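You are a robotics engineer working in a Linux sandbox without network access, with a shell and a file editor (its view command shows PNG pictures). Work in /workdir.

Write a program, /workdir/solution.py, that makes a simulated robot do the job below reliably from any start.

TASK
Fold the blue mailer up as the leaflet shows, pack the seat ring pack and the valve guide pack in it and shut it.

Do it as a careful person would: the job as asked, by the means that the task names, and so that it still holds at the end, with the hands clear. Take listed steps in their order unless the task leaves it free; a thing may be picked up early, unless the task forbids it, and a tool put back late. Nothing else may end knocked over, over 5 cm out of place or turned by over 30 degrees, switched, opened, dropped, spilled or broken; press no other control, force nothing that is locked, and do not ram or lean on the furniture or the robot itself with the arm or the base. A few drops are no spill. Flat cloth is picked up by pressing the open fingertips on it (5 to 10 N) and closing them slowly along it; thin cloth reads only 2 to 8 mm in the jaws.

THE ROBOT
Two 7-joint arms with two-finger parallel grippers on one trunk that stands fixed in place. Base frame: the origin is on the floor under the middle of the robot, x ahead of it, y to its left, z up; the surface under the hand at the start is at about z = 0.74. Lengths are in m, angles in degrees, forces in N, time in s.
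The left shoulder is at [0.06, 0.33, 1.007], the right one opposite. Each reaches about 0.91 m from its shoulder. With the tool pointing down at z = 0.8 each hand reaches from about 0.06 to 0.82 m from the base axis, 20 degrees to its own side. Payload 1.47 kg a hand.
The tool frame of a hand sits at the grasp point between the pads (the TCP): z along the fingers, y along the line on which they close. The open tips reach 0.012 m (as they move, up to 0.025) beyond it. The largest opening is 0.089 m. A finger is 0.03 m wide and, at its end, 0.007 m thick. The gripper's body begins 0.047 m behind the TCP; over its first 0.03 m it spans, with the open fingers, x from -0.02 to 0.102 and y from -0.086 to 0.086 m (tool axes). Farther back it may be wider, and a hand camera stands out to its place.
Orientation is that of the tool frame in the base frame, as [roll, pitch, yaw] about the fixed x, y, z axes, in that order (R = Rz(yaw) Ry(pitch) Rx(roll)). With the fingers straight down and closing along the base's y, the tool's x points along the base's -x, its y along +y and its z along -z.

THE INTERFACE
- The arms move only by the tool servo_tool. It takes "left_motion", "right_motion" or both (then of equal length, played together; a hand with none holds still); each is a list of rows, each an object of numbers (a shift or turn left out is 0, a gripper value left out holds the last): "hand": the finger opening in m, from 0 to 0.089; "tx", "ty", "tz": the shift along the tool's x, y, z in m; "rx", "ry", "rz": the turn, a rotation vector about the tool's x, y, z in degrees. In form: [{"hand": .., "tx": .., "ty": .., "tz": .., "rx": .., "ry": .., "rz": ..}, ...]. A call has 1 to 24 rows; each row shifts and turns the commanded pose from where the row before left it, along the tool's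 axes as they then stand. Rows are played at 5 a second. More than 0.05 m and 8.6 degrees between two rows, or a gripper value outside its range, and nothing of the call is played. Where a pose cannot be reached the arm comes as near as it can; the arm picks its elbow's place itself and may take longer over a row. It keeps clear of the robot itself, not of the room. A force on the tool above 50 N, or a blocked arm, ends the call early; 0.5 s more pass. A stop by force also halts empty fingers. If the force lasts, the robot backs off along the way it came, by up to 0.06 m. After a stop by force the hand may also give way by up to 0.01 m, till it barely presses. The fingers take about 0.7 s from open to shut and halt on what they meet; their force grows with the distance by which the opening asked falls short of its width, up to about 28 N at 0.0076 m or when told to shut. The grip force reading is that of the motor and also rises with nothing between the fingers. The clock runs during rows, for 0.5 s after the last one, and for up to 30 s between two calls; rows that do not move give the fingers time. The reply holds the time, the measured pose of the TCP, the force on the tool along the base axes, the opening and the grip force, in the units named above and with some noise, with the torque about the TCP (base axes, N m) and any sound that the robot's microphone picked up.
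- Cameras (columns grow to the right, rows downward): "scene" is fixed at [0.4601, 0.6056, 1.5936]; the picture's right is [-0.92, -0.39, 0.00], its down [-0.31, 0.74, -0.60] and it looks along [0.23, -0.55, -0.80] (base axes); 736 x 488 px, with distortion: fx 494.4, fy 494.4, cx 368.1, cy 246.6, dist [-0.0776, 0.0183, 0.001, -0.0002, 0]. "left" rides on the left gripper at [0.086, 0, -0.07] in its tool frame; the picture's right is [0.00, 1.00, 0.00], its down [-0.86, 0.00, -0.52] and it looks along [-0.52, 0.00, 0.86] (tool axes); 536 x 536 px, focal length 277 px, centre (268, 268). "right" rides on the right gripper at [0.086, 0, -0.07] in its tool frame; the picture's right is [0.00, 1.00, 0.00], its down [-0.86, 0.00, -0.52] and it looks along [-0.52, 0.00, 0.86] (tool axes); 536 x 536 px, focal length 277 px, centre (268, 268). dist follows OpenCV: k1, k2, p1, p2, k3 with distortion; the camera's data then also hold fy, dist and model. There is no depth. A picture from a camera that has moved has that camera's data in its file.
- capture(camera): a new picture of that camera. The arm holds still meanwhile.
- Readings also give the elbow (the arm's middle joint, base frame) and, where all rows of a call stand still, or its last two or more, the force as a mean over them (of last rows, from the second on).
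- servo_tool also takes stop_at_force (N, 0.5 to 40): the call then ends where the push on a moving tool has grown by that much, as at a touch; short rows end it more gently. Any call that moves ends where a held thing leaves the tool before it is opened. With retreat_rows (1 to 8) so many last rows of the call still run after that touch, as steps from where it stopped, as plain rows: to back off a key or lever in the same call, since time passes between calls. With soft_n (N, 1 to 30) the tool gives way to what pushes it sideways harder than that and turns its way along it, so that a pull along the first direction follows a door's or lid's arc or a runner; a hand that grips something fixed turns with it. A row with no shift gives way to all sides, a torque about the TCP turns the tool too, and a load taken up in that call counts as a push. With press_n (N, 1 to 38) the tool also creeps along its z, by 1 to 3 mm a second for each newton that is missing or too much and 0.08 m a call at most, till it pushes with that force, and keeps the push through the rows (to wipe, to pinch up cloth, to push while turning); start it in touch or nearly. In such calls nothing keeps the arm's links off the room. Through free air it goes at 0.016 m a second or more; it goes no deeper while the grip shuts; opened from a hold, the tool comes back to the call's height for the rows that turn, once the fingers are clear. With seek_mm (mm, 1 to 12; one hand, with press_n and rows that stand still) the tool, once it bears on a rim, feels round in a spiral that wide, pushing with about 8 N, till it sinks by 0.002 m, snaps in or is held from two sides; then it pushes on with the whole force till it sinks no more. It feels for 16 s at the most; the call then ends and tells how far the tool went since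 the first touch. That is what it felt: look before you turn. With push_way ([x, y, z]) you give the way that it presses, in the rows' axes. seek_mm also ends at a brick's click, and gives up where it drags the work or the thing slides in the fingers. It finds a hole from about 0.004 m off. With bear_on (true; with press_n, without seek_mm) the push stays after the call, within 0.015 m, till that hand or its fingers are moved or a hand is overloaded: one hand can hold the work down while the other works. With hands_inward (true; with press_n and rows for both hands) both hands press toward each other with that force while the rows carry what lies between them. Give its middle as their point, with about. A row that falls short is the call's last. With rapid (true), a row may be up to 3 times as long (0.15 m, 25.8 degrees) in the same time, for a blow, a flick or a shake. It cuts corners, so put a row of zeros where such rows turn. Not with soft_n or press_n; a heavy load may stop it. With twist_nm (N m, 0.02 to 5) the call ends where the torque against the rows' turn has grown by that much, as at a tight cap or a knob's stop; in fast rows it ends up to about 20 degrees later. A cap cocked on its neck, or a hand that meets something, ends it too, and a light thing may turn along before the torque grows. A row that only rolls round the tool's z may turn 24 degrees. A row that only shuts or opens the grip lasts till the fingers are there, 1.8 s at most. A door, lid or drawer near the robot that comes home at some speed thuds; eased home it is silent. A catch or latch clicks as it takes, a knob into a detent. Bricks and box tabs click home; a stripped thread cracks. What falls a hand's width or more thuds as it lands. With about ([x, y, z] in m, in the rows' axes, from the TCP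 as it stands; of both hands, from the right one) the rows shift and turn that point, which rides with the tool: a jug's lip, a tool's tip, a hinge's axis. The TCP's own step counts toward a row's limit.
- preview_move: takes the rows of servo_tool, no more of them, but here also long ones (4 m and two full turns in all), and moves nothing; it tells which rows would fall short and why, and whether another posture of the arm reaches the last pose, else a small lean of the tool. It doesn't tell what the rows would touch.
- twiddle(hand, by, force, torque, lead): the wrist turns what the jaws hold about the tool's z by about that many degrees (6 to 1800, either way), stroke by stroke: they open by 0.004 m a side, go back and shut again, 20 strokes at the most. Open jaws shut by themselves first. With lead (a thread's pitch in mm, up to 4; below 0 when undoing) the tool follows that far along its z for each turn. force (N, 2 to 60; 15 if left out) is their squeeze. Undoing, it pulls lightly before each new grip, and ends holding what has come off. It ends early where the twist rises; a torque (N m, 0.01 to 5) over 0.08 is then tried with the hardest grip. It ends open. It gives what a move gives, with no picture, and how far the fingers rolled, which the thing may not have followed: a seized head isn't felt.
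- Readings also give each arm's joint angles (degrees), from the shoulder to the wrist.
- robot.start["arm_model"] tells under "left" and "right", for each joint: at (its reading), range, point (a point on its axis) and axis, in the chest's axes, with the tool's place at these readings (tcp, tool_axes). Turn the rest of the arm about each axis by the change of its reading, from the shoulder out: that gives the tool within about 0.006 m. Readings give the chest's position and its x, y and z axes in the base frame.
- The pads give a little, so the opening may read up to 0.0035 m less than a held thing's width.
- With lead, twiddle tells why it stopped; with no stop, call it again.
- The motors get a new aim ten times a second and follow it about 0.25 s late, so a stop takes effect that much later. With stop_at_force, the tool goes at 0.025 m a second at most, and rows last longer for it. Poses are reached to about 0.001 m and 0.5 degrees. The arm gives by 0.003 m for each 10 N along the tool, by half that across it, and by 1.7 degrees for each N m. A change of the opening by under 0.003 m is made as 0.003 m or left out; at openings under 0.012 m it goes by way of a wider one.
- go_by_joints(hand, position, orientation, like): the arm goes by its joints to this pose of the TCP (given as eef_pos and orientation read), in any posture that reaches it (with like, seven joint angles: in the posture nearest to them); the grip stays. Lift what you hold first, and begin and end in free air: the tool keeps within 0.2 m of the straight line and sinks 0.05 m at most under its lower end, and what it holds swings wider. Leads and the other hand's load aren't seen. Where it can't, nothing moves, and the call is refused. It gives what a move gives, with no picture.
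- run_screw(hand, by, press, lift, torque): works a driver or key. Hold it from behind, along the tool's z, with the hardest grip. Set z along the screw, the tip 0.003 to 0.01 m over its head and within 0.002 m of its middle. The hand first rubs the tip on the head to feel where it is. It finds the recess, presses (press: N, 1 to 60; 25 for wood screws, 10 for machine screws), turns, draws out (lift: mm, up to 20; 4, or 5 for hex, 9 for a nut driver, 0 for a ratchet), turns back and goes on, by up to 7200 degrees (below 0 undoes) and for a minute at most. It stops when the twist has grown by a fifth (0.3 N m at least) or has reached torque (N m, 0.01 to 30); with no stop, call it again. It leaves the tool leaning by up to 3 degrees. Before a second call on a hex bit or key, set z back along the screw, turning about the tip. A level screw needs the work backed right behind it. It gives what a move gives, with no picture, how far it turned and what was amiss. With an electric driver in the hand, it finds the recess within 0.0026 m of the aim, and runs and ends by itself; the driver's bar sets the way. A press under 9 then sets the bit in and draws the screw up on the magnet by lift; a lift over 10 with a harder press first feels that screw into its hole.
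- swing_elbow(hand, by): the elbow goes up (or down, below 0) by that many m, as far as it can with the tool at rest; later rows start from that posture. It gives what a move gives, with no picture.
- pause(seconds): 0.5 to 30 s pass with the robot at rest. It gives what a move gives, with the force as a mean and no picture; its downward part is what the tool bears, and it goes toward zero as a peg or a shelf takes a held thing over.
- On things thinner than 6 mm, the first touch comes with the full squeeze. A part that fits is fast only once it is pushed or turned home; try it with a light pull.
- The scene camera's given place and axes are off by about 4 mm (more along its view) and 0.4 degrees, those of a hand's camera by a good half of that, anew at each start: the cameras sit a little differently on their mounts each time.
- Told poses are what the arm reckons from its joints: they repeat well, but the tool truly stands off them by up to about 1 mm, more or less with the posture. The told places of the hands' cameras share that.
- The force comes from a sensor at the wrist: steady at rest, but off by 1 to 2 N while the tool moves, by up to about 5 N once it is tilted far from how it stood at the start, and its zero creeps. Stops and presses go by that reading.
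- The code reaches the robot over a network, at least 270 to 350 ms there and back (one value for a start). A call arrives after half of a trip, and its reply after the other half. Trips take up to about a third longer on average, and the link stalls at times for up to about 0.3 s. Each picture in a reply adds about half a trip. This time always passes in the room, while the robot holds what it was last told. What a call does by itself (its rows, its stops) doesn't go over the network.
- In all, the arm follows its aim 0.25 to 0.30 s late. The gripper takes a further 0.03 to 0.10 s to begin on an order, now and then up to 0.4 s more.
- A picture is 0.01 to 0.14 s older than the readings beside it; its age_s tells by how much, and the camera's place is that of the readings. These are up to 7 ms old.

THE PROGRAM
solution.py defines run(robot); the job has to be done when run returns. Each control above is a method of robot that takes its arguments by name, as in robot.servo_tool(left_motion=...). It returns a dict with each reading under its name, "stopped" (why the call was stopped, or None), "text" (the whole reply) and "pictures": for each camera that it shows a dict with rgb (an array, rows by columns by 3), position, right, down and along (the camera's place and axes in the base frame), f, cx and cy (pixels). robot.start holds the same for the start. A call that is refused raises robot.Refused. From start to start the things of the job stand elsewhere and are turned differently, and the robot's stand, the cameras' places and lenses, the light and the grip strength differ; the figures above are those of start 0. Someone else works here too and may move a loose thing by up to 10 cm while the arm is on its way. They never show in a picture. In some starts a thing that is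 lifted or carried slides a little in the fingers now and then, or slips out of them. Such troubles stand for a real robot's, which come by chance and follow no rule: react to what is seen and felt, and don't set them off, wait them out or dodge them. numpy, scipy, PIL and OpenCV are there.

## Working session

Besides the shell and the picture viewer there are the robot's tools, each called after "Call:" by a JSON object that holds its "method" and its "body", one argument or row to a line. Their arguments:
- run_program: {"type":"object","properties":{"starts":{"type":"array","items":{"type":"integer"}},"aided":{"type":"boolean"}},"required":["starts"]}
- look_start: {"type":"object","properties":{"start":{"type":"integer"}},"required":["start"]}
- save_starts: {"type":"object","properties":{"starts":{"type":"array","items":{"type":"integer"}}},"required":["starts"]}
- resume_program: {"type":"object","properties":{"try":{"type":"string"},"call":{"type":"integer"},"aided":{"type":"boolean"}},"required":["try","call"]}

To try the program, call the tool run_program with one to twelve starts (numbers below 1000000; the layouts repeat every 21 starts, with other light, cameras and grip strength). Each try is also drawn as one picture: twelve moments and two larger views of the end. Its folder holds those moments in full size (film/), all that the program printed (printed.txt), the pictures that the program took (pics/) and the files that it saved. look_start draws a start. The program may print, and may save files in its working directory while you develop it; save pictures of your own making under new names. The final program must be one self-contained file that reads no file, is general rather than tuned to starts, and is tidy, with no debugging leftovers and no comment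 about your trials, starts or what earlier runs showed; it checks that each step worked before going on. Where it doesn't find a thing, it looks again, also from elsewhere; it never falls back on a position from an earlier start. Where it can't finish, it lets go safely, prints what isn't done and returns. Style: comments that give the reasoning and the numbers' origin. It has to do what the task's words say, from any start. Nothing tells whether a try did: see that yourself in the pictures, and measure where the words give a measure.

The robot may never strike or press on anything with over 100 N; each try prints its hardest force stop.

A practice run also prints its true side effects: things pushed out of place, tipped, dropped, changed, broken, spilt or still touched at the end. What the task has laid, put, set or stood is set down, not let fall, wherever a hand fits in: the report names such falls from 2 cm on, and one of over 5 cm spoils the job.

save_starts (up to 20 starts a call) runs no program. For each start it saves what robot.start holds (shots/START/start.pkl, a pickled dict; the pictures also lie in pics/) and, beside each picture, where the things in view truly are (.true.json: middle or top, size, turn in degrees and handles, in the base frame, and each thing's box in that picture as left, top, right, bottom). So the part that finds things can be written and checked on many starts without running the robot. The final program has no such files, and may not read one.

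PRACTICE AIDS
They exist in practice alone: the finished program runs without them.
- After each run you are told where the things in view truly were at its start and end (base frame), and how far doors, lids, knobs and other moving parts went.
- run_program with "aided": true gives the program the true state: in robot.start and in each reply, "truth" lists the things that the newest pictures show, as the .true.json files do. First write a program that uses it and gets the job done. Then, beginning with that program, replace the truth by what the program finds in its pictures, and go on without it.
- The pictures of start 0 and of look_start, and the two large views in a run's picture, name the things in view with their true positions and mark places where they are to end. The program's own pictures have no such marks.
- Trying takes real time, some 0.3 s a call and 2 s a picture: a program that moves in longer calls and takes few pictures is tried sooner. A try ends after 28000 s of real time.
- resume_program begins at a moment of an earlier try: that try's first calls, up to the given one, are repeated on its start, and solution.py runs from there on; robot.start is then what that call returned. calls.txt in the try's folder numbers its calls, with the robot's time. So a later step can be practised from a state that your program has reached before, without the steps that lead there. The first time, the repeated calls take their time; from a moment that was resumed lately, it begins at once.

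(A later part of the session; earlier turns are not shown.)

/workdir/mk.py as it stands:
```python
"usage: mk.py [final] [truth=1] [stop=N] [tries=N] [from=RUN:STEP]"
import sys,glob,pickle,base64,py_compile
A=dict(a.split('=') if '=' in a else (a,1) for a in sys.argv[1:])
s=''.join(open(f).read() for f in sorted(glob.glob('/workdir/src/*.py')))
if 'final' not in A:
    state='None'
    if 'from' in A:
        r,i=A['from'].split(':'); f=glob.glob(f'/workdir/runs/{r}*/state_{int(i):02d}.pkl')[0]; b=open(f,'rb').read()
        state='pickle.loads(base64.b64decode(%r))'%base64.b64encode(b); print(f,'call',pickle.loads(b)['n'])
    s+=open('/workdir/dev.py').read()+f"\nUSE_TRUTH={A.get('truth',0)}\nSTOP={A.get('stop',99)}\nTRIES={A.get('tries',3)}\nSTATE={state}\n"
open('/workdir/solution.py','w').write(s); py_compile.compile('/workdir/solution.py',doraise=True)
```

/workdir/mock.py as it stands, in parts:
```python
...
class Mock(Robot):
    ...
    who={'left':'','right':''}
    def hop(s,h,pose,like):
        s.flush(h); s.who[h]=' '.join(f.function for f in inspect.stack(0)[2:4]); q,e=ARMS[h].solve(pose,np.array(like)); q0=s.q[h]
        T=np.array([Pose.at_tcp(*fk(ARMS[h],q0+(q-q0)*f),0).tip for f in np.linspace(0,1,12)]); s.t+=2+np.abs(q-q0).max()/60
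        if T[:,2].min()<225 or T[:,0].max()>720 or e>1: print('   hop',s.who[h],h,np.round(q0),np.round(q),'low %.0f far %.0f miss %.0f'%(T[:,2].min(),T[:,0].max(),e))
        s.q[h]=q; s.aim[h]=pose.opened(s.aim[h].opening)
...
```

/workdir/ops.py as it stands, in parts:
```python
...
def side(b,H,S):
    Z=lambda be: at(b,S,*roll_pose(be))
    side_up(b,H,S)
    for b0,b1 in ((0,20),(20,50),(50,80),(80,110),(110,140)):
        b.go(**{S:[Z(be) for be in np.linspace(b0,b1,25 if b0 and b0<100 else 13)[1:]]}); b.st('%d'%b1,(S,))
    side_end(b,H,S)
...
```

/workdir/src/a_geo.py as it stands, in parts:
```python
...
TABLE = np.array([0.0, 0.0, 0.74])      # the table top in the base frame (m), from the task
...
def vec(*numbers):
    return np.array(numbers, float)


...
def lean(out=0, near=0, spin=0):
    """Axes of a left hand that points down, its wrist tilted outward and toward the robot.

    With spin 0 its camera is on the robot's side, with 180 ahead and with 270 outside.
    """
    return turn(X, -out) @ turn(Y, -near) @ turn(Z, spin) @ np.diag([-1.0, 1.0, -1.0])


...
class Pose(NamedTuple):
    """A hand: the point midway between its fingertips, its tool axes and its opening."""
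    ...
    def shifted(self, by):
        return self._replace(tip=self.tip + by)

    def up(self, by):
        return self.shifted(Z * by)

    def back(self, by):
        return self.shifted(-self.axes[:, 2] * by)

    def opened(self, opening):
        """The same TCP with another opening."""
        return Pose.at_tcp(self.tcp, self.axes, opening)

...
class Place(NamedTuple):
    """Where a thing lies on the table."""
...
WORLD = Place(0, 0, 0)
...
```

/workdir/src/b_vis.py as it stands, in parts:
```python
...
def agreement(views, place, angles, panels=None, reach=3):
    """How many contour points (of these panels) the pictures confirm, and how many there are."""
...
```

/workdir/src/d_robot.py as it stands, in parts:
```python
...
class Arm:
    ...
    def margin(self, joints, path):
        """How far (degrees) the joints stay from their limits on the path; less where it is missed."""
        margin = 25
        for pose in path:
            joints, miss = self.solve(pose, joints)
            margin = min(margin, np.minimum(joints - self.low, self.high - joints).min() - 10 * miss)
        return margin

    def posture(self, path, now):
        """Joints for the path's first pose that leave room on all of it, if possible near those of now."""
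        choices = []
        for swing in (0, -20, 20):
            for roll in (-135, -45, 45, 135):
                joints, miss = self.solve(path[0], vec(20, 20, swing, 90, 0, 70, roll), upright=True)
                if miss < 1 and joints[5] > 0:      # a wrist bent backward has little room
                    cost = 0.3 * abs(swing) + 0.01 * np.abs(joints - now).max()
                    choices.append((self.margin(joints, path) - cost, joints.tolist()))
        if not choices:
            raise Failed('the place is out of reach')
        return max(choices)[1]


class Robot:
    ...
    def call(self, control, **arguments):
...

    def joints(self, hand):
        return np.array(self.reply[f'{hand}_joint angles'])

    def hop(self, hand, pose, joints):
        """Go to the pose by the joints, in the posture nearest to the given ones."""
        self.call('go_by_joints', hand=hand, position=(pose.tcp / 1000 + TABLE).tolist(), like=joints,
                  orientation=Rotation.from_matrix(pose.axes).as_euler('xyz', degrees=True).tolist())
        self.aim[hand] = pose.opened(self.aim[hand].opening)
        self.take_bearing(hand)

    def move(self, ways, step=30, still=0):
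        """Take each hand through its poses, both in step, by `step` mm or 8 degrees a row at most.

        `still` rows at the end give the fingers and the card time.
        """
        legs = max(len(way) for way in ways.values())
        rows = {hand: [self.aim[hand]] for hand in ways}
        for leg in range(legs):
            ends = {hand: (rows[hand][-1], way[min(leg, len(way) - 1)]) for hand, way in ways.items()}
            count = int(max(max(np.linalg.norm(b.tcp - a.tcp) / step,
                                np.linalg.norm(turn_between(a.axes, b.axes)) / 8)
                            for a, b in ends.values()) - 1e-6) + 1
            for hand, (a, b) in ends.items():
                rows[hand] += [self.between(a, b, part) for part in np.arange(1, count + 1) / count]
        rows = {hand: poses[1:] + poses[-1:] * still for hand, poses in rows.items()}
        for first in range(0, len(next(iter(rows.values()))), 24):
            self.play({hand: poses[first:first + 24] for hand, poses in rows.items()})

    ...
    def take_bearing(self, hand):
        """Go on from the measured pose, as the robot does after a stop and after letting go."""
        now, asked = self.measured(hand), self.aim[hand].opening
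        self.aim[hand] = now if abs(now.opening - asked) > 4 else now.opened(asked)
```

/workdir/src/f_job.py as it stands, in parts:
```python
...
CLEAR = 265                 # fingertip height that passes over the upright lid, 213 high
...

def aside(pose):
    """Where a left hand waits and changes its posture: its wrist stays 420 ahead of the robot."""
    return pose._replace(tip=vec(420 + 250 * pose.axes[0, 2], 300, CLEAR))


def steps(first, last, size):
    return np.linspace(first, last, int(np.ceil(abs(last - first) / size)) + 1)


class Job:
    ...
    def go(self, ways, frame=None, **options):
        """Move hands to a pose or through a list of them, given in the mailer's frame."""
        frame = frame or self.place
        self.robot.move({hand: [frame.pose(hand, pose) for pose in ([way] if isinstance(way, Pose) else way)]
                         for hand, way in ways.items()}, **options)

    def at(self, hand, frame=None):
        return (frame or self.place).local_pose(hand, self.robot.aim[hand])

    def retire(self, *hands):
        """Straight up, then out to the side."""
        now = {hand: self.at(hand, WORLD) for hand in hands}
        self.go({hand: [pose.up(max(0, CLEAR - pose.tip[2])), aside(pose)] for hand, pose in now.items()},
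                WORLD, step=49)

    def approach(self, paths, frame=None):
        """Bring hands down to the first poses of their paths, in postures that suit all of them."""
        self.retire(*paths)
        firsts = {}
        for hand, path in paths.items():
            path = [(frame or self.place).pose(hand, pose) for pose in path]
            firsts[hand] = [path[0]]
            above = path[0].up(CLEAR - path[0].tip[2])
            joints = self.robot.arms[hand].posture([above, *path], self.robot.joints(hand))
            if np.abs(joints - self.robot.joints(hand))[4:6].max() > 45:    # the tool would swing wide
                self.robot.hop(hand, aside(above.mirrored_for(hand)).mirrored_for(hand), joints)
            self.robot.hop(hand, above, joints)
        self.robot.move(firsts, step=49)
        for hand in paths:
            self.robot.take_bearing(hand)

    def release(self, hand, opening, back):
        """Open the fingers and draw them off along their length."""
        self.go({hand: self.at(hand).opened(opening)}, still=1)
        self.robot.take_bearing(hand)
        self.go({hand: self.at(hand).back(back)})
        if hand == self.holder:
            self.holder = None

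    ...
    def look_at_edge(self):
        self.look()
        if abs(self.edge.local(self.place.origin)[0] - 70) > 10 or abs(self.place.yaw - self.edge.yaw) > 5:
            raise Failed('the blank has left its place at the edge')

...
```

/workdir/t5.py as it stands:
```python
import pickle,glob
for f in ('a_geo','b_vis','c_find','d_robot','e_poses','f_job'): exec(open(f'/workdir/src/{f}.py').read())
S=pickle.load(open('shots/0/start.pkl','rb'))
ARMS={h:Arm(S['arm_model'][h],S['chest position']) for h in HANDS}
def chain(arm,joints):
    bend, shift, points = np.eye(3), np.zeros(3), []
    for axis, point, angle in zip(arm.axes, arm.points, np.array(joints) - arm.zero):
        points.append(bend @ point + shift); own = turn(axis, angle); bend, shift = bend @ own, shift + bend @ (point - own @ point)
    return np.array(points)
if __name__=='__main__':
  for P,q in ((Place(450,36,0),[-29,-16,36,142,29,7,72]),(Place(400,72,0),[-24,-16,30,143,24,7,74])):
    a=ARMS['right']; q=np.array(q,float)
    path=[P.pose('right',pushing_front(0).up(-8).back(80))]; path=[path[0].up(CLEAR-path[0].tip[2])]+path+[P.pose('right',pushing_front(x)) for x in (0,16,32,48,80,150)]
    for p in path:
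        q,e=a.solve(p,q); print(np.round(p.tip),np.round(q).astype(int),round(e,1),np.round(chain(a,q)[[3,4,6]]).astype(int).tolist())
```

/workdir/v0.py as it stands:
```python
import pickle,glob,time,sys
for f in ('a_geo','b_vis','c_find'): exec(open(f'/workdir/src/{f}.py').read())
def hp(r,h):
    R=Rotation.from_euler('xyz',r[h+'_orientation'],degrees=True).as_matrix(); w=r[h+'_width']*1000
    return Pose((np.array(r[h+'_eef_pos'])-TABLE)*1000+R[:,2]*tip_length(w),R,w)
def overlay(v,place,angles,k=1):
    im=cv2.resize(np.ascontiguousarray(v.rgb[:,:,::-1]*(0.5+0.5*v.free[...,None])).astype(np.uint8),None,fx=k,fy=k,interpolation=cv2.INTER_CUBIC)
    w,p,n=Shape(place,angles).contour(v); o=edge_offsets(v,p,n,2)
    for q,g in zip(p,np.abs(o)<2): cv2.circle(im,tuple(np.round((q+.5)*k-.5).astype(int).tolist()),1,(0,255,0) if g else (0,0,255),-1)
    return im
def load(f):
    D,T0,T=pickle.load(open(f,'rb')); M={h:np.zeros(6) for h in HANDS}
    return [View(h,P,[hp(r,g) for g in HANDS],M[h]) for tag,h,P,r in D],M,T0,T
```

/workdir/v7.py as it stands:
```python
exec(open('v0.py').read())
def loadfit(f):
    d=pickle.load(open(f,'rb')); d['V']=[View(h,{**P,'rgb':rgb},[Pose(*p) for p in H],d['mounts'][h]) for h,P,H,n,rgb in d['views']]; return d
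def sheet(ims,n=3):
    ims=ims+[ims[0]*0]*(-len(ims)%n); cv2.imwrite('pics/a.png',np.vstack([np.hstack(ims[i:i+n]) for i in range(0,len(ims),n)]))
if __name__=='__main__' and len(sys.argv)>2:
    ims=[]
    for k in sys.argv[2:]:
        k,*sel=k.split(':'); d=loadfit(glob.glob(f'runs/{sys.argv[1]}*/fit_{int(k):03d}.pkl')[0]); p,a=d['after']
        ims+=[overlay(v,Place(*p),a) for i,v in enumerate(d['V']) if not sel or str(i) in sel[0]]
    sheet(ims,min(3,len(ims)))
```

```bash
cd /workdir; python3 - <<'E'
p='src/f_job.py'; s=open(p).read()
a=s.index('def aside(pose)'); b=s.index('def steps(')
s=s[:a].rstrip()+'''
# Where a left hand waits: every lean is a short swing from here, and its camera sees the mailer.
ASIDE = Pose(vec(450, 290, CLEAR), lean(0, 0, 250))


'''+s[b:]
a=s.index('    def retire('); b=s.index('    def release(')
s=s[:a]+'''    def retire(self, *hands):
        """Straight up, then out to the side."""
        now = {hand: self.at(hand, WORLD) for hand in hands}
        low = {hand: pose.up(CLEAR - pose.tip[2]) for hand, pose in now.items() if pose.tip[2] < CLEAR - 20}
        if low:
            self.go(low, WORLD, step=49)
        for hand in hands:
            if np.linalg.norm(now[hand].tip - ASIDE.tip) > 20:
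                self.robot.hop(hand, [WORLD.pose(hand, ASIDE)])

    def approach(self, paths, frame=None):
        """Bring hands down to the first poses of their paths, in postures that suit all of them."""
        self.retire(*paths)
        for hand, path in paths.items():
            above = path[0].up(CLEAR - path[0].tip[2])
            self.robot.hop(hand, [(frame or self.place).pose(hand, pose) for pose in (above, *path)])
        self.go({hand: path[0] for hand, path in paths.items()}, frame, step=49)
        for hand in paths:
            self.robot.take_bearing(hand)

'''+s[b:]
open(p,'w').write(s)
p='src/d_robot.py'; s=open(p).read()
a=s.index('    def joints(self'); b=s.index('    def move(self')
s=s[:a]+'''    def hop(self, hand, path):
        """Go by the joints to the path's first pose, in a posture that suits the rest of it."""
        pose = path[0]
        self.call('go_by_joints', hand=hand, position=(pose.tcp / 1000 + TABLE).tolist(),
                  orientation=Rotation.from_matrix(pose.axes).as_euler('xyz', degrees=True).tolist(),
                  like=self.arms[hand].posture(path))
        self.aim[hand] = pose.opened(self.aim[hand].opening)
        self.take_bearing(hand)

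'''+s[b:]
s=s.replace('''    def posture(self, path, now):
        """Joints for the path's first pose that leave room on all of it, if possible near those of now."""''','''    def posture(self, path):
        """Joints for the path's first pose that leave room on all of it, with the elbow near the top."""''')
s=s.replace('''                    cost = 0.3 * abs(swing) + 0.01 * np.abs(joints - now).max()
                    choices.append((self.margin(joints, path) - cost, joints.tolist()))''','''                    choices.append((self.margin(joints, path) - 0.3 * abs(swing), joints.tolist()))''')
open(p,'w').write(s)
s=open('mock.py').read()
s=s.replace("def hop(s,h,pose,like):\n","def hop(s,h,path):\n        pose=path[0]; like=ARMS[h].posture(path)\n")
open('mock.py','w').write(s)
E
python3 mock.py 14 0 11 19; python3 mk.py truth=1 tries=1
```

```text
layout 14 {'mailer': (440.0, 65.0, 31.0), 'edge': 330, 'packs': [(495.0, 361.0, 54.0), (526.0, -215.0, 1.0)]} 73
   fold_front <module> right 70..84 -17..21 -11..0 134..144 -85..-51 34..63 -165..-120 miss 0 margin 9 elbow y 180
   hold_front fold_ear right 43..61 -24..19 -20..0 128..152 25..102 9..45 43..109 miss 0 margin 29 elbow y 218
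   fold_ear <module> right 37..76 -29..31 -42..-2 125..158 39..129 3..61 -76..7 miss 0 margin 22 elbow y 191
   fold_side <module> right 18..51 -1..39 -20..24 85..140 51..165 -56..66 -129..-26 miss 0 margin 9 elbow y 151
   fold_side <module> left -11..58 0..32 -16..22 96..145 47..175 -53..74 -144..-31 miss 1 margin 0 elbow y 168
   close_lid <module> left 49..74 8..23 -34..-15 93..134 -42..13 17..69 116..171 miss 0 margin 4 elbow y 217
  time 822
layout 0 {'mailer': (588.0, 89.0, 4.0), 'edge': 380, 'packs': [(588.0, 367.0, -5.0), (574.0, -251.0, -126.0)]} 39
   fold_front <module> right 59..73 -21..20 -9..0 133..148 -96..-53 30..55 -172..-119 miss 0 margin 3 elbow y 194
   fold_side <module> right -5..33 8..42 0..43 79..133 49..155 -59..71 -129..-27 miss 0 margin 20 elbow y 188
   hop approach hold_front right [   2.   25.   44.   79.  155.  -60. -130.] [  6. -17.   0. 124.   0.  73.  76.] low 265 far 721 miss 0
   fold_side <module> left -10..28 9..37 0..50 85..136 47..156 -58..74 -133..-29 miss 0 margin 18 elbow y 212
  time 825
layout 11 {'mailer': (557.0, -120.0, 30.0), 'edge': 380, 'packs': [(600.0, 276.0, 117.0), (608.0, -404.0, 81.0)]} -14
   fold_front <module> left 57..73 -26..17 -9..0 137..153 -99..-53 30..55 -173..-116 miss 0 margin 2 elbow y 207
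   fold_side <module> left -8..30 8..39 0..48 83..135 47..156 -58..73 -132..-29 miss 0 margin 19 elbow y 203
   fold_side <module> right -10..28 9..37 0..50 85..136 47..156 -58..74 -133..-29 miss 0 margin 18 elbow y 212
  time 832
layout 19 {'mailer': (619.0, 129.0, 18.0), 'edge': 430, 'packs': [(660.0, 369.0, 36.0), (629.0, -207.0, 132.0)]} 81
FAILED sliding it to the edge the place is out of reach
FAILED lifting the lid the place is out of reach
FAILED the front wall the place is out of reachTraceback (most recent call last):
  File "/workdir/mock.py", line 51, in <module>
    try: step[0](*step[1:])
         ~~~~~~~^^^^^^^^^^^
  File "<string>", line 224, in fold_back
KeyError: 'back'
```

```bash
cd /workdir; python3 - <<'E'
p='src/f_job.py'; s=open(p).read()
s=s.replace('''            above = path[0].up(CLEAR - path[0].tip[2])
            self.robot.hop(hand, [(frame or self.place).pose(hand, pose) for pose in (above, *path)])
''','''            path = [(frame or self.place).pose(hand, pose) for pose in path]
            above = self.robot.arms[hand].drawn_in(path[0].up(CLEAR - path[0].tip[2]))
            self.robot.hop(hand, [above, *path])
''')
s=s.replace('''        low = {hand: pose.up(CLEAR - pose.tip[2]) for hand, pose in now.items() if pose.tip[2] < CLEAR - 20}
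        if low:
            self.go(low, WORLD, step=49)
''','''        rises = {hand: [self.overhead(hand, self.robot.aim[hand])] for hand in hands if now[hand].tip[2] < CLEAR - 20}
        if rises:
            self.robot.move(rises, step=49)
''')
s=s.replace('''            above = self.robot.arms[hand].drawn_in(path[0].up(CLEAR - path[0].tip[2]))
            self.robot.hop(hand, [above, *path])
''','''            self.robot.hop(hand, [self.overhead(hand, path[0]), *path])
''')
s=s.replace('''    def retire(self''','''    def overhead(self, hand, pose):
        """The pose at the clear height above this one, drawn toward the shoulder if it is far out."""
        wrist = pose.back(250).tip - self.robot.arms[hand].points[0]
        reach = np.hypot(*wrist[:2])
        return pose.up(CLEAR - pose.tip[2]).shifted(-wrist * (1, 1, 0) * max(0, 1 - 570 / reach))

    def retire(self''')
open(p,'w').write(s)
E
python3 mock.py 19 1 16 | cut -c1-200; python3 mk.py truth=1 tries=1
```

```text
layout 19 {'mailer': (619.0, 129.0, 18.0), 'edge': 430, 'packs': [(660.0, 369.0, 36.0), (629.0, -207.0, 132.0)]} 81
   fold_front <module> right 56..67 -9..27 -8..0 121..137 -93..-54 28..51 -174..-126 miss 0 margin 0 elbow y 172
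   fold_side <module> right 0..38 7..47 0..37 71..130 51..153 -62..67 -126..-24 miss 0 margin 21 elbow y 164
   hop approach hold_front right [  13.   30.   38.   71.  154.  -63. -126.] [  6. -17.   0. 124.   0.  73.  76.] low 265 far 725 miss 0
   fold_side <module> left -10..28 9..37 0..50 85..136 47..156 -58..74 -133..-29 miss 0 margin 18 elbow y 212
  time 824
layout 1 {'mailer': (628.0, 103.0, 265.0), 'edge': 430, 'packs': [(598.0, 402.0, 154.0), (610.0, -218.0, 135.0)]} 72
FAILED lifting the lid the blank has left its place at the edge
FAILED the front wall the blank has left its place at the edgeTraceback (most recent call last):
  File "/workdir/mock.py", line 51, in <module>
    try: step[0](*step[1:])
         ~~~~~~~^^^^^^^^^^^
  File "<string>", line 230, in fold_back
KeyError: 'back'
```

```bash
cd /workdir; sed -i 's/abs(self.place.yaw - self.edge.yaw) > 5/abs(wrap(self.place.yaw - self.edge.yaw)) > 5/' src/f_job.py; python3 mock.py 1 8 | cut -c1-200; python3 mk.py truth=1 tries=1
```

```text
layout 1 {'mailer': (628.0, 103.0, 265.0), 'edge': 430, 'packs': [(598.0, 402.0, 154.0), (610.0, -218.0, 135.0)]} 72
   fold_front <module> right 55..67 -11..26 -8..0 122..139 -94..-54 28..51 -174..-125 miss 0 margin 1 elbow y 176
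   fold_side <module> right -1..37 7..46 0..39 73..131 50..153 -62..68 -127..-25 miss 0 margin 21 elbow y 169
   hop approach hold_front right [  11.   29.   39.   73.  154.  -62. -127.] [  6. -17.   0. 124.   0.  73.  76.] low 265 far 724 miss 0
   fold_side <module> left -10..28 9..37 0..50 85..136 47..156 -58..74 -133..-29 miss 0 margin 18 elbow y 212
  time 845
layout 8 {'mailer': (534.0, -29.0, 109.0), 'edge': 330, 'packs': [(522.0, 375.0, -79.0), (515.0, -260.0, -85.0)]} 30
   fold_front <module> right 94..108 -28..19 -39..-21 141..152 -89..-59 27..73 -161..-116 miss 0 margin 13 elbow y 187
   hold_front fold_ear right 36..58 -30..16 -21..0 131..156 25..102 11..48 38..103 miss 0 margin 24 elbow y 236
   fold_ear <module> right 28..60 -35..27 -35..-1 128..161 41..125 10..60 -80..0 miss 0 margin 19 elbow y 221
   fold_side <module> right -7..59 0..35 -15..18 92..143 49..175 -53..71 -140..-29 miss 0 margin 0 elbow y 155
   fold_side <module> left -11..58 0..32 -16..22 96..145 47..175 -53..74 -144..-31 miss 1 margin 0 elbow y 168
   close_lid <module> left 49..74 8..23 -34..-15 93..134 -42..13 17..69 116..171 miss 0 margin 4 elbow y 217
  time 846
```

Call:
{"method": "run_program", "body": {
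  "starts": [0,14],
  "aided": true
}}

```text
start 0: the program ran to its end; ended at 889 s after 396 calls; force stops 0; side effects: none; picture: runs/036_start0/film.png
truly, at the start (base frame, m): blue mailer middle [0.588, 0.089, 0.741], turned -86.0 degrees; seat ring pack middle [0.588, 0.367, 0.748], turned -5.0 degrees; blue mailer inside top [0.592, 0.089, 0.743], turned -86.0 degrees; valve guide pack middle [0.574, -0.251, 0.748], turned -126.0 degrees; blue mailer right front ear middle [0.515, -0.02, 0.741], turned to -0.0 degrees (shut 90.0, open 0.0); blue mailer right inner wall middle [0.6, -0.088, 0.741], turned to 0.0 degrees (shut 90.0, open 0.0); blue mailer right wall top middle [0.598, -0.056, 0.741], turned to 0.0 degrees (shut 90.0, open 0.0); blue mailer right outer wall middle [0.595, -0.024, 0.741], turned to -0.0 degrees (shut 90.0, open 0.0); blue mailer front wall middle [0.507, 0.083, 0.741], turned to 0.0 degrees (shut 90.0, open 0.0); blue mailer left front ear middle [0.501, 0.186, 0.741], turned to -0.0 degrees (shut 90.0, open 0.0); blue mailer right back ear middle [0.675, -0.009, 0.741], turned to 0.0 degrees (shut 90.0, open 0.0); blue mailer left wall top middle [0.578, 0.233, 0.741], turned to 0.0 degrees (shut 90.0, open 0.0); blue mailer left inner wall middle [0.576, 0.265, 0.741], turned to 0.0 degrees (shut 90.0, open 0.0); blue mailer left outer wall middle [0.58, 0.201, 0.741], turned to -0.0 degrees (shut 90.0, open 0.0); blue mailer back wall middle [0.669, 0.094, 0.741], turned to -0.0 degrees (shut 90.0, open 0.0); blue mailer right lid wing middle [0.756, 0.007, 0.741], turned to 0.0 degrees (shut 90.0, open 0.0)
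truly, at the end (base frame, m): blue mailer middle [0.553, 0.0, 0.741], turned -89.0 degrees; blue mailer left wall top middle [0.552, 0.08, 0.8], turned to 80.8 degrees (shut 90.0, open 0.0); blue mailer right wall top middle [0.554, -0.08, 0.8], turned to 81.8 degrees (shut 90.0, open 0.0); blue mailer left front ear middle [0.522, 0.08, 0.769], turned to 89.5 degrees (shut 90.0, open 0.0); blue mailer left outer wall middle [0.552, 0.084, 0.771], turned to 89.6 degrees (shut 90.0, open 0.0); blue mailer right outer wall middle [0.554, -0.083, 0.771], turned to 89.6 degrees (shut 90.0, open 0.0); blue mailer left lid wing middle [0.552, 0.073, 0.777], turned to 88.9 degrees (shut 90.0, open 0.0); blue mailer right lid wing middle [0.554, -0.072, 0.777], turned to 90.1 degrees (shut 90.0, open 0.0); blue mailer left inner wall middle [0.552, 0.077, 0.772], turned to 98.4 degrees (shut 90.0, open 0.0); blue mailer right inner wall middle [0.554, -0.076, 0.772], turned to 97.4 degrees (shut 90.0, open 0.0); blue mailer lid middle [0.553, 0.0, 0.798], turned to 90.1 degrees (shut 90.0, open 0.0); blue mailer tuck flap middle [0.503, -0.001, 0.772], turned to 89.5 degrees (shut 90.0, open 0.0); blue mailer front wall middle [0.5, -0.001, 0.77], turned to 89.2 degrees (shut 90.0, open 0.0); blue mailer back wall middle [0.604, 0.001, 0.771], turned to 91.2 degrees (shut 90.0, open 0.0)
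truly, parts that move: blue mailer right front ear turns from 90 (shut) to 0 (open) degrees: -0 at the start, -6.9 to 154.3 on the way, 89.5 at the end; blue mailer right inner wall turns from 90 (shut) to 0 (open) degrees: 0 at the start, 0 to 109.4 on the way, 97.4 at the end; blue mailer right wall top turns from 90 (shut) to 0 (open) degrees: 0 at the start, 0 to 94.3 on the way, 81.8 at the end; blue mailer right outer wall turns from 90 (shut) to 0 (open) degrees: -0 at the start, -0 to 90.5 on the way, 89.6 at the end; blue mailer front wall turns from 90 (shut) to 0 (open) degrees: 0 at the start, 0 to 138.1 on the way, 89.2 at the end; blue mailer left front ear turns from 90 (shut) to 0 (open) degrees: -0 at the start, -6.9 to 152.9 on the way, 89.5 at the end; blue mailer right back ear turns from 90 (shut) to 0 (open) degrees: 0 at the start, -10.7 to 151.1 on the way, 89.5 at the end; blue mailer left wall top turns from 90 (shut) to 0 (open) degrees: 0 at the start, 0 to 99.4 on the way, 80.8 at the end

start 14: the program ran to its end; ended at 602 s after 264 calls; force stops 0; side effects: none; picture: runs/036_start14/film.png
truly, at the start (base frame, m): blue mailer middle [0.44, 0.065, 0.741], turned -59.0 degrees; seat ring pack middle [0.495, 0.361, 0.748], turned 54.0 degrees; blue mailer inside top [0.444, 0.067, 0.743], turned -59.0 degrees; valve guide pack middle [0.526, -0.215, 0.748], turned 1.0 degrees; blue mailer left inner wall middle [0.348, 0.216, 0.741], turned to 0.0 degrees (shut 90.0, open 0.0); blue mailer right front ear middle [0.426, -0.064, 0.741], turned to -0.0 degrees (shut 90.0, open 0.0); blue mailer left wall top middle [0.365, 0.189, 0.741], turned to 0.0 degrees (shut 90.0, open 0.0); blue mailer left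 back ear middle [0.455, 0.195, 0.741], turned to 0.0 degrees (shut 90.0, open 0.0); blue mailer left outer wall middle [0.382, 0.161, 0.741], turned to -0.0 degrees (shut 90.0, open 0.0); blue mailer front wall middle [0.371, 0.023, 0.741], turned to 0.0 degrees (shut 90.0, open 0.0); blue mailer right outer wall middle [0.499, -0.031, 0.741], turned to -0.0 degrees (shut 90.0, open 0.0); blue mailer right wall top middle [0.516, -0.058, 0.741], turned to 0.0 degrees (shut 90.0, open 0.0); blue mailer left lid wing middle [0.53, 0.229, 0.741], turned to 0.0 degrees (shut 90.0, open 0.0); blue mailer right inner wall middle [0.533, -0.085, 0.741], turned to 0.0 degrees (shut 90.0, open 0.0); blue mailer left front ear middle [0.318, 0.111, 0.741], turned to -0.0 degrees (shut 90.0, open 0.0); blue mailer back wall middle [0.51, 0.108, 0.741], turned to -0.0 degrees (shut 90.0, open 0.0)
truly, at the end (base frame, m): blue mailer middle [0.505, 0.0, 0.741], turned -90.0 degrees; seat ring pack middle [0.452, 0.143, 0.748], turned 12.0 degrees; blue mailer inside top [0.509, 0.0, 0.743], turned -90.0 degrees; valve guide pack middle [0.526, -0.212, 0.748], turned 0.0 degrees; blue mailer right lid wing middle [0.557, -0.093, 0.851], turned to 1.3 degrees (shut 90.0, open 0.0); blue mailer left lid wing middle [0.559, 0.093, 0.851], turned to 0.5 degrees (shut 90.0, open 0.0); blue mailer right wall top middle [0.504, -0.08, 0.8], turned to 79.9 degrees (shut 90.0, open 0.0); blue mailer left wall top middle [0.505, 0.081, 0.8], turned to 80.6 degrees (shut 90.0, open 0.0); blue mailer tuck flap middle [0.558, 0.0, 0.927], turned to -0.0 degrees (shut 90.0, open 0.0); blue mailer left front ear middle [0.475, 0.081, 0.769], turned to 89.5 degrees (shut 90.0, open 0.0);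 blue mailer right outer wall middle [0.504, -0.083, 0.771], turned to 89.6 degrees (shut 90.0, open 0.0); blue mailer left outer wall middle [0.505, 0.084, 0.771], turned to 89.6 degrees (shut 90.0, open 0.0); blue mailer right inner wall middle [0.504, -0.076, 0.772], turned to 99.3 degrees (shut 90.0, open 0.0); blue mailer left inner wall middle [0.505, 0.077, 0.772], turned to 98.6 degrees (shut 90.0, open 0.0); blue mailer front wall middle [0.452, 0.001, 0.77], turned to 89.0 degrees (shut 90.0, open 0.0); blue mailer back wall middle [0.558, 0.0, 0.771], turned to 89.3 degrees (shut 90.0, open 0.0)
truly, parts that move: blue mailer left inner wall turns from 90 (shut) to 0 (open) degrees: 0 at the start, 0 to 104.3 on the way, 98.6 at the end; blue mailer right front ear turns from 90 (shut) to 0 (open) degrees: -0 at the start, -6 to 152.9 on the way, 89.5 at the end; blue mailer left wall top turns from 90 (shut) to 0 (open) degrees: 0 at the start, 0 to 99.7 on the way, 80.6 at the end; blue mailer left back ear turns from 90 (shut) to 0 (open) degrees: 0 at the start, -11.6 to 148.4 on the way, 89.5 at the end; blue mailer left outer wall turns from 90 (shut) to 0 (open) degrees: -0 at the start, -0.1 to 90.5 on the way, 89.6 at the end; blue mailer front wall turns from 90 (shut) to 0 (open) degrees: 0 at the start, 0 to 137.6 on the way, 89 at the end; blue mailer right outer wall turns from 90 (shut) to 0 (open) degrees: -0 at the start, -0 to 90.5 on the way, 89.6 at the end; blue mailer right wall top turns from 90 (shut) to 0 (open) degrees: 0 at the start, 0 to 88.6 on the way, 79.9 at the end
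Not done, from packing the seat ring pack on: stopped in row 14 (left hand): the held thing left the tool; the commanded pose is now the measured one.
```

```bash
cd /workdir; cat runs/036_start0/log.txt | cut -c1-200
```

```text
STEP 0 finding the mailer call 0 t0
  fit 9 survey  556/670 err [0.2, -0.8] 0.4
  fit 9 survey  686/688 err [-0.7, 0.6] 0.4 [0.7, -0.3, -8.0, -0.2, 0.2, -0.4] [2.1, -0.2, -2.8, 0.0, -0.2, -0.0]
STEP 1 sliding it to the edge call 9 t17
  fit 20 line_up  197/209 err [-0.7, -0.1] -0.0
  fit 26 line_up  196/211 err [-0.7, 0.7] 0.5
  fit 32 line_up  183/200 err [-1.0, 0.5] -0.2
  fit 47 calibrate  574/608 err [-1.0, 0.3] -0.2
  fit 47 calibrate  579/609 err [-0.9, 0.2] -0.3 [-0.7, -0.9, -7.5, -0.1, 0.1, -0.4] [2.8, -0.4, -3.4, 0.0, -0.1, 0.1]
STEP 2 lifting the lid call 47 t92
  fit 55 lift_back  301/367 err [-1.4, -1.2] -0.2
  fit 65 lift_back  323/355 err [-1.2, -1.0] 0.1 back=37
STEP 3 the front wall call 65 t135
  fit 73 fold_front  278/335 err [-1.2, -0.1] 0.1 back=37
  fit 82 fold_front  358/380 err [-1.0, -0.5] 0.5 back=36 front=83
STEP 4 the back wall call 82 t185
  fit 90 fold_back  348/367 err [-0.8, -1.1] 0.4 back=36 front=80
  fit 100 fold_back  315/332 err [-0.1, 0.4] 0.1 back=84 front=78(82)
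STEP 5 the left back ear call 100 t242
  fit 108 hold_front  209/231 err [-0.2, 1.2] 0.3 back=84 front=82
  fit 116 fold_ear  147/174 err [-0.9, 0.8] 0.5 back=81 front=83
  fit 123 fold_ear  164/187 err [-0.8, -1.8] 0.2 back=73 front=83 LBE=88
STEP 6 the left front ear call 123 t292
  fit 129 fold_ear  164/178 err [-0.3, -1.6] 0.4 back=72 front=84 LBE=90
  fit 136 fold_ear  230/248 err [-0.5, -1.1] 0.4 back=73 front=84 LBE=87 LFE=90
STEP 7 the right back ear call 136 t325
  fit 146 hold_front  245/262 err [-1.5, -0.5] 0.3 back=74 front=82 LBE=88 LFE=89
  fit 154 fold_ear  122/133 err [-0.5, -2.1] -0.4 back=74 front=84 LBE=88 LFE=91
  fit 161 fold_ear  125/148 err [-0.8, -0.8] -0.0 back=70 front=83 LBE=88 LFE=90 RBE=51(89)
STEP 8 the right front ear call 161 t377
  fit 167 fold_ear  119/122 err [-0.5, 0.7] -0.1 back=70 front=85 LBE=86 LFE=88 RBE=90
  fit 174 fold_ear  171/176 err [-1.1, -0.3] -0.0 back=71 front=84 LBE=88 LFE=87(90) RBE=89 RFE=91
STEP 9 the right side wall call 174 t409
  fit 180 straighten_back  136/145 err [-0.2, -1.2] -0.3 back=72 front=85 LBE=87 LFE=88 RBE=89 RFE=91
  fit 189 fold_side  204/210 err [-0.7, -0.4] 0.0 back=82 front=85 LBE=87 LFE=88 RBE=90 RFE=91
   ! 204 heard: click, click
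  fit 207 fold_side  173/190 err [-0.8, 0.2] 0.2 LBE=87 LFE=91
STEP 10 the left side wall call 207 t490
  fit 217 hold_front  328/343 err [-0.5, 0.2] 0.3 LBE=87 LFE=91
  fit 225 fold_side  224/228 err [0.1, -0.4] -0.0 LBE=88 LFE=90
   ! 239 heard: click, click
  fit 243 fold_side  112/146 err [-0.4, -1.1] -0.8
STEP 11 packing the seat ring pack call 243 t569
  fit 274 put_in  348/358 err [-1.3, -0.6] 0.6
STEP 12 packing the valve guide pack call 274 t630
  fit 299 put_in  296/315 err [-1.3, 0.3] -0.5
STEP 13 bending the tuck flap call 299 t679
  fit 305 pin  210/222 err [-0.1, -1.7] 0.1 lid=2 tuck=-3(-0)
  fit 311 hold_tuck  216/228 err [-0.4, -1.3] 0.4 lid=2 tuck=-4(-0)
  fit 321 bend_tuck  345/368 err [-0.1, -1.4] 0.2 lid=2 tuck=65
STEP 14 the left wing call 321 t725
  fit 331 hold_tuck  250/274 err [-0.5, -2.5] 0.1 lid=3 tuck=66
   truth place used
  fit 342 fold_wing  319/338 err [-0.6, -2.6] 0.6 lid=3(0) tuck=66 LW=88
   truth place used
STEP 15 the right wing call 342 t773
  fit 352 hold_tuck  216/233 err [0.3, -1.0] 0.3 lid=3(0) tuck=64 LW=90
  fit 363 fold_wing  270/299 err [-0.7, -1.1] -0.1 lid=3(0) tuck=64 LW=88 RW=90
STEP 16 shutting the lid call 363 t821
  fit 371 pin  305/345 err [-0.1, -0.5] -0.0 lid=3(0) tuck=64 LW=88 RW=90
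  FAILED: the mailer is not seen where it should be
  fit 388 close_lid FAIL 142/367 err [0.9, 0.5] 1.0 lid=3(90) tuck=90 LW=88 RW=90
   truth place used
  clear_hands 388 None
END 396 t889
```

```bash
cd /workdir; sed -n '/STEP 3/,$p' runs/036_start14/log.txt | cut -c1-200; sed -n '/STEP 11/,$p' runs/036_start14/trace.txt | cut -c1-170
```

```text
STEP 3 the front wall call 59 t119
  fit 67 fold_front  270/319 err [-0.1, -0.0] 0.0 back=36
  fit 76 fold_front  368/375 err [-0.3, -0.6] -0.2 back=36 front=82
STEP 4 the back wall call 76 t169
  fit 84 fold_back  338/353 err [-0.4, -1.9] -0.3 back=36 front=79(82)
  fit 94 fold_back  309/338 err [0.3, 1.4] -0.0 back=84 front=77(82)
STEP 5 the left back ear call 94 t226
  fit 102 hold_front  227/251 err [0.4, 2.1] 0.2 back=84 front=82
  fit 110 fold_ear  158/173 err [-1.4, 1.5] -0.0 back=81 front=84
  fit 117 fold_ear  183/196 err [-0.1, -1.7] -0.3 back=72 front=84 LBE=88
STEP 6 the left front ear call 117 t276
  fit 123 fold_ear  175/195 err [1.0, -1.0] -0.4 back=71 front=85 LBE=88
  fit 130 fold_ear  244/263 err [0.8, -1.6] -0.2 back=73 front=85 LBE=88 LFE=91
STEP 7 the right back ear call 130 t309
  fit 140 hold_front  220/241 err [-0.0, -0.3] -0.2 back=73 front=85(82) LBE=88 LFE=93
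  fit 148 fold_ear  123/135 err [0.2, -1.5] -0.6 back=73 front=82(85) LBE=88 LFE=96(92)
  fit 155 fold_ear  116/122 err [-0.3, -0.4] -0.0 back=70 front=83 LBE=88 LFE=97(92) RBE=87
STEP 8 the right front ear call 155 t359
  fit 161 fold_ear  129/132 err [-0.1, 0.5] -0.2 back=70 front=84 LBE=87 LFE=100(92) RBE=89
  fit 168 fold_ear  172/180 err [-0.2, 0.2] -0.2 back=71 front=84 LBE=87 LFE=98(92) RBE=88 RFE=90
STEP 9 the right side wall call 168 t391
  fit 174 straighten_back  138/148 err [0.4, 1.6] -0.6 back=72 front=84 LBE=85(88) LFE=94 RBE=88 RFE=92
  fit 183 fold_side  224/229 err [0.5, 0.4] -0.2 back=81 front=85 LBE=86 LFE=103(92) RBE=90 RFE=91
   ! 193 stopped in row 8 (right hand): the held thing left the tool; the commanded pose is now the measured one
  FAILED: stopped in row 8 (right hand): the held thing left the tool; the commanded pose is now the measured one
   ! 198 heard: click, click
  fit 201 fold_side  154/171 err [-0.7, 0.7] -0.1 LBE=86 LFE=93
STEP 10 the left side wall call 201 t469
  fit 211 hold_front  256/308 err [-0.6, 0.4] -0.2 LBE=88 LFE=92
  fit 219 fold_side  222/226 err [0.4, 0.8] -0.2 LBE=88 LFE=90
   ! 232 heard: click, click
  fit 237 fold_side  106/147 err [2.0, -0.8] -0.7
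STEP 11 packing the seat ring pack call 237 t546
   ! 257 heard: thud | stopped in row 14 (left hand): the held thing left the tool; the commanded pose is now the measured one
  FAILED: stopped in row 14 (left hand): the held thing left the tool; the commanded pose is now the measured one
  clear_hands 257 None
END 264 t602
# STEP 11 packing the seat ring pack call 237 t546
238 t549 release R [-52.5, -35.0, 31.0] w30.0 [-0.1, -0.3, -0.6] [26,15,6,135,65,25,62] B [1.0, -0.8] -1/0
239 t550 release R [-57.6, -80.8, 108.1] w30.0 [-0.1, -0.2, -0.5] [23,-1,1,140,50,36,73] B [1.0, -0.8] -1/0
240 t552 retire L [-22.9, 93.1, 265.1] w0.0 [-0.4, 0.2, 0.2] [-4,10,39,96,170,-54,-140] R [-55.8, -80.0, 264.9] w30.0 [0.0, 0.1, 0.0] [20,-14,0,129,33,57,94] B [1.0, -0.8
241 t557 retire L [-50.7, 290.1, 265.1] w0.0 [-0.7, 0.1, 0.1] [5,-17,1,124,0,73,76] B [1.0, -0.8] -1/0
242 t559 retire R [-57.6, -290.5, 264.6] w30.0 [0.4, -0.4, -0.1] [7,-17,-1,124,0,73,76] B [1.0, -0.8] -1/0
243 t561 approach L [59.3, 278.5, 253.1] w0.0 [-0.1, 0.1, 0.3] [8,5,-2,103,0,73,6] B [1.0, -0.8] -1/0
244 t564 approach R [52.1, -280.8, 252.8] w30.0 [-0.2, -0.2, -0.5] [10,5,-4,103,0,73,6] B [1.0, -0.8] -1/0
245 t565 approach L [59.7, 278.2, 249.8] w88.1 [-0.4, 0.2, 0.6] [8,5,-2,106,0,69,6] R [52.5, -282.3, 249.7] w87.7 [-0.1, -0.3, -0.4] [9,5,-4,105,1,70,5] B [1.0, -0.8] -1/
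248 t569 retire R [-58.6, -289.3, 276.5] w87.7 [-0.1, 0.1, -0.6] [6,-17,0,124,0,73,76] B [1.0, -0.8] -1/0
249 t571 retire L [-50.9, 289.9, 276.5] w88.1 [-0.4, 0.5, 0.3] [5,-17,1,124,0,73,76] B [1.0, -0.8] -1/0
250 t576 approach L [-6.1, 359.5, 270.2] w88.1 [-0.8, 0.4, 0.5] [4,-14,-3,125,-12,63,-120] B [1.0, -0.8] -1/0
251 t578 approach L [-5.7, 360.6, 67.3] w72.2 [-0.9, 0.5, 1.4] [3,3,-4,142,-19,30,-112] B [1.0, -0.8] -1/0
253 t581 put_in L [-3.2, 360.5, 6.8] w72.2 [-1.2, 1.0, -0.1] [4,13,-6,142,-25,19,-106] B [1.0, -0.8] -1/0
254 t582 put_in L [-2.9, 360.4, 6.4] w48.1 [-0.8, 0.9, 0.5] [4,13,-6,142,-25,19,-106] B [1.0, -0.8] -1/0
255 t584 put_in L [-2.8, 360.5, 5.7] w42.2 [-0.6, 0.9, 0.5] [4,13,-6,142,-25,20,-106] B [1.0, -0.8] -1/0
256 t585 put_in L [-3.8, 360.6, 31.6] w42.2 [-1.1, 0.5, -0.1] [3,8,-5,142,-22,24,-109] B [1.0, -0.8] -1/0
#    ! 257 heard: thud | stopped in row 14 (left hand): the held thing left the tool; the commanded pose is now the measured one
257 t589 put_in L [-50.5, 92.9, 100.0] w35.2 [-0.6, 0.4, 0.4] [21,0,12,138,-14,33,-128] B [1.0, -0.8] -1/0
#   FAILED: stopped in row 14 (left hand): the held thing left the tool; the commanded pose is now the measured one
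#   clear_hands 257 None
258 t591 release L [-51.0, 92.9, 102.4] w55.1 [-0.9, 0.0, 0.3] [21,0,12,138,-14,33,-128] B [1.0, -0.8] -1/0
259 t592 release L [-61.6, 92.2, 150.5] w55.1 [-0.9, 0.4, 0.5] [22,-7,13,137,-10,41,-131] B [1.0, -0.8] -1/0
260 t593 retire L [-61.4, 92.4, 264.2] w55.1 [-0.9, 0.3, 0.5] [23,-14,12,124,-6,60,-136] B [1.0, -0.8] -1/0
261 t598 retire L [-50.5, 290.1, 267.4] w55.1 [-0.6, 0.0, 0.3] [5,-17,0,124,0,73,76] B [1.0, -0.8] -1/0
262 t600 release R [-57.8, -289.7, 276.4] w87.7 [-0.1, -0.2, 0.0] [6,-17,-1,124,0,73,76] B [1.0, -0.8] -1/0
263 t601 release R [-58.0, -289.6, 325.6] w87.7 [0.1, -0.2, -0.4] [6,-17,0,116,0,81,76] B [1.0, -0.8] -1/0
264 t602 retire R [-58.1, -289.5, 276.4] w87.7 [-0.3, -0.4, -0.1] [6,-17,0,124,0,73,76] B [1.0, -0.8] -1/0
# END 264 t602
```

View /workdir/runs/036_start0/film.png

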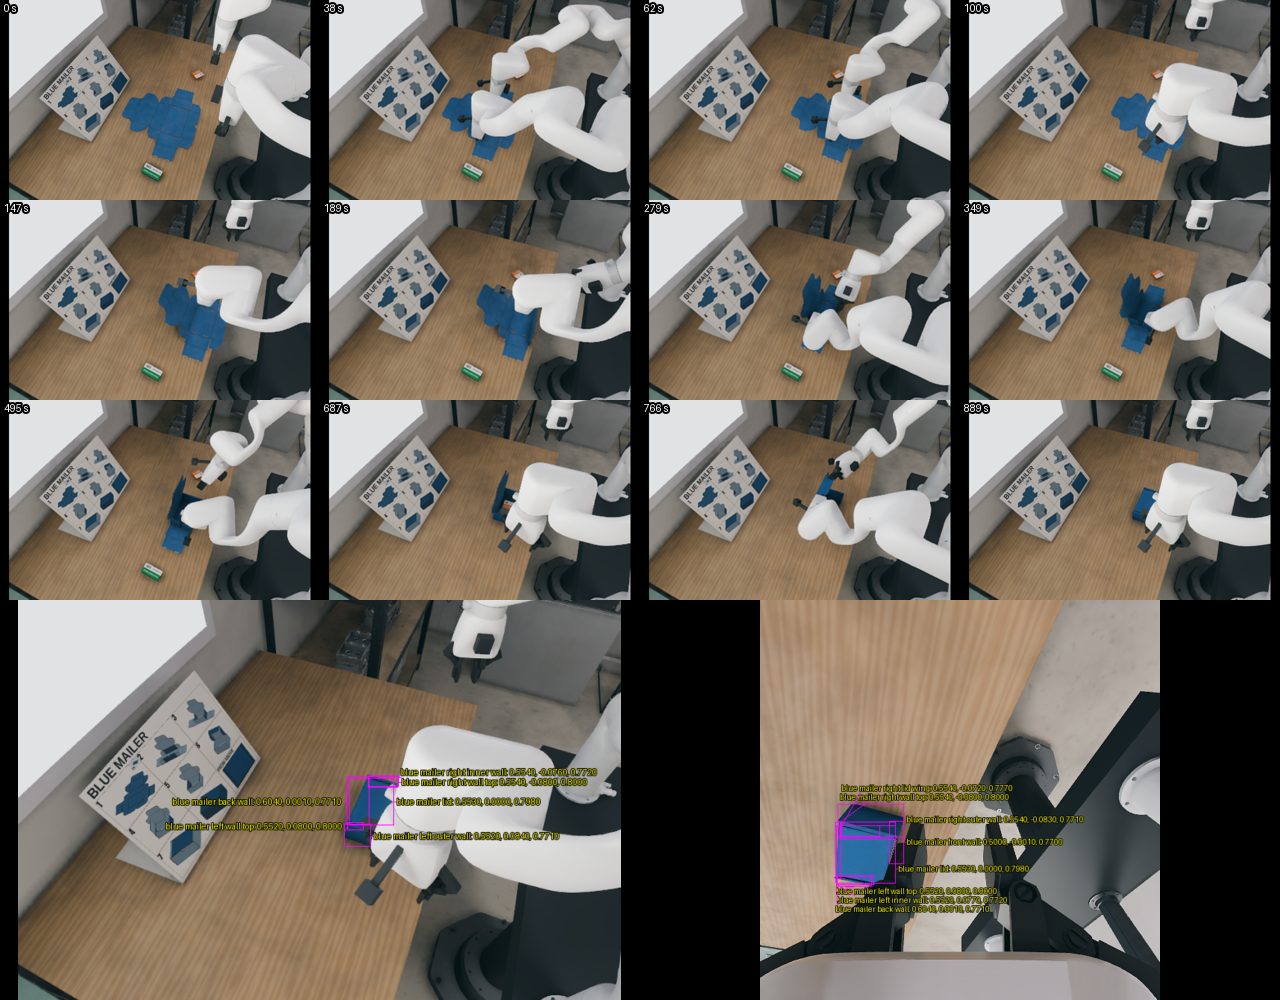

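```bash
cd /workdir; cat > v12.py <<'E'
exec(open('v7.py').read().split("if __name__")[0])
ims=[]
for k in sys.argv[2:]:
    d=loadfit(glob.glob(f'runs/{sys.argv[1]}*/fit_{int(k):03d}.pkl')[0]); p,a=d['after']; tp,ta=d['truth']; a={**a,**{n:v for n,v in ta.items() if n not in d['locked']}}
    print(k,agreement(d['V'],Place(*tp),a))
    ims+=[overlay(v,Place(*tp),a) for v in d['V']]
sheet(ims,2)
E
python3 v12.py 036_start0 161 388
```

```text
161 (np.int64(117), np.int64(124))
388 (np.int64(243), np.int64(334))
```

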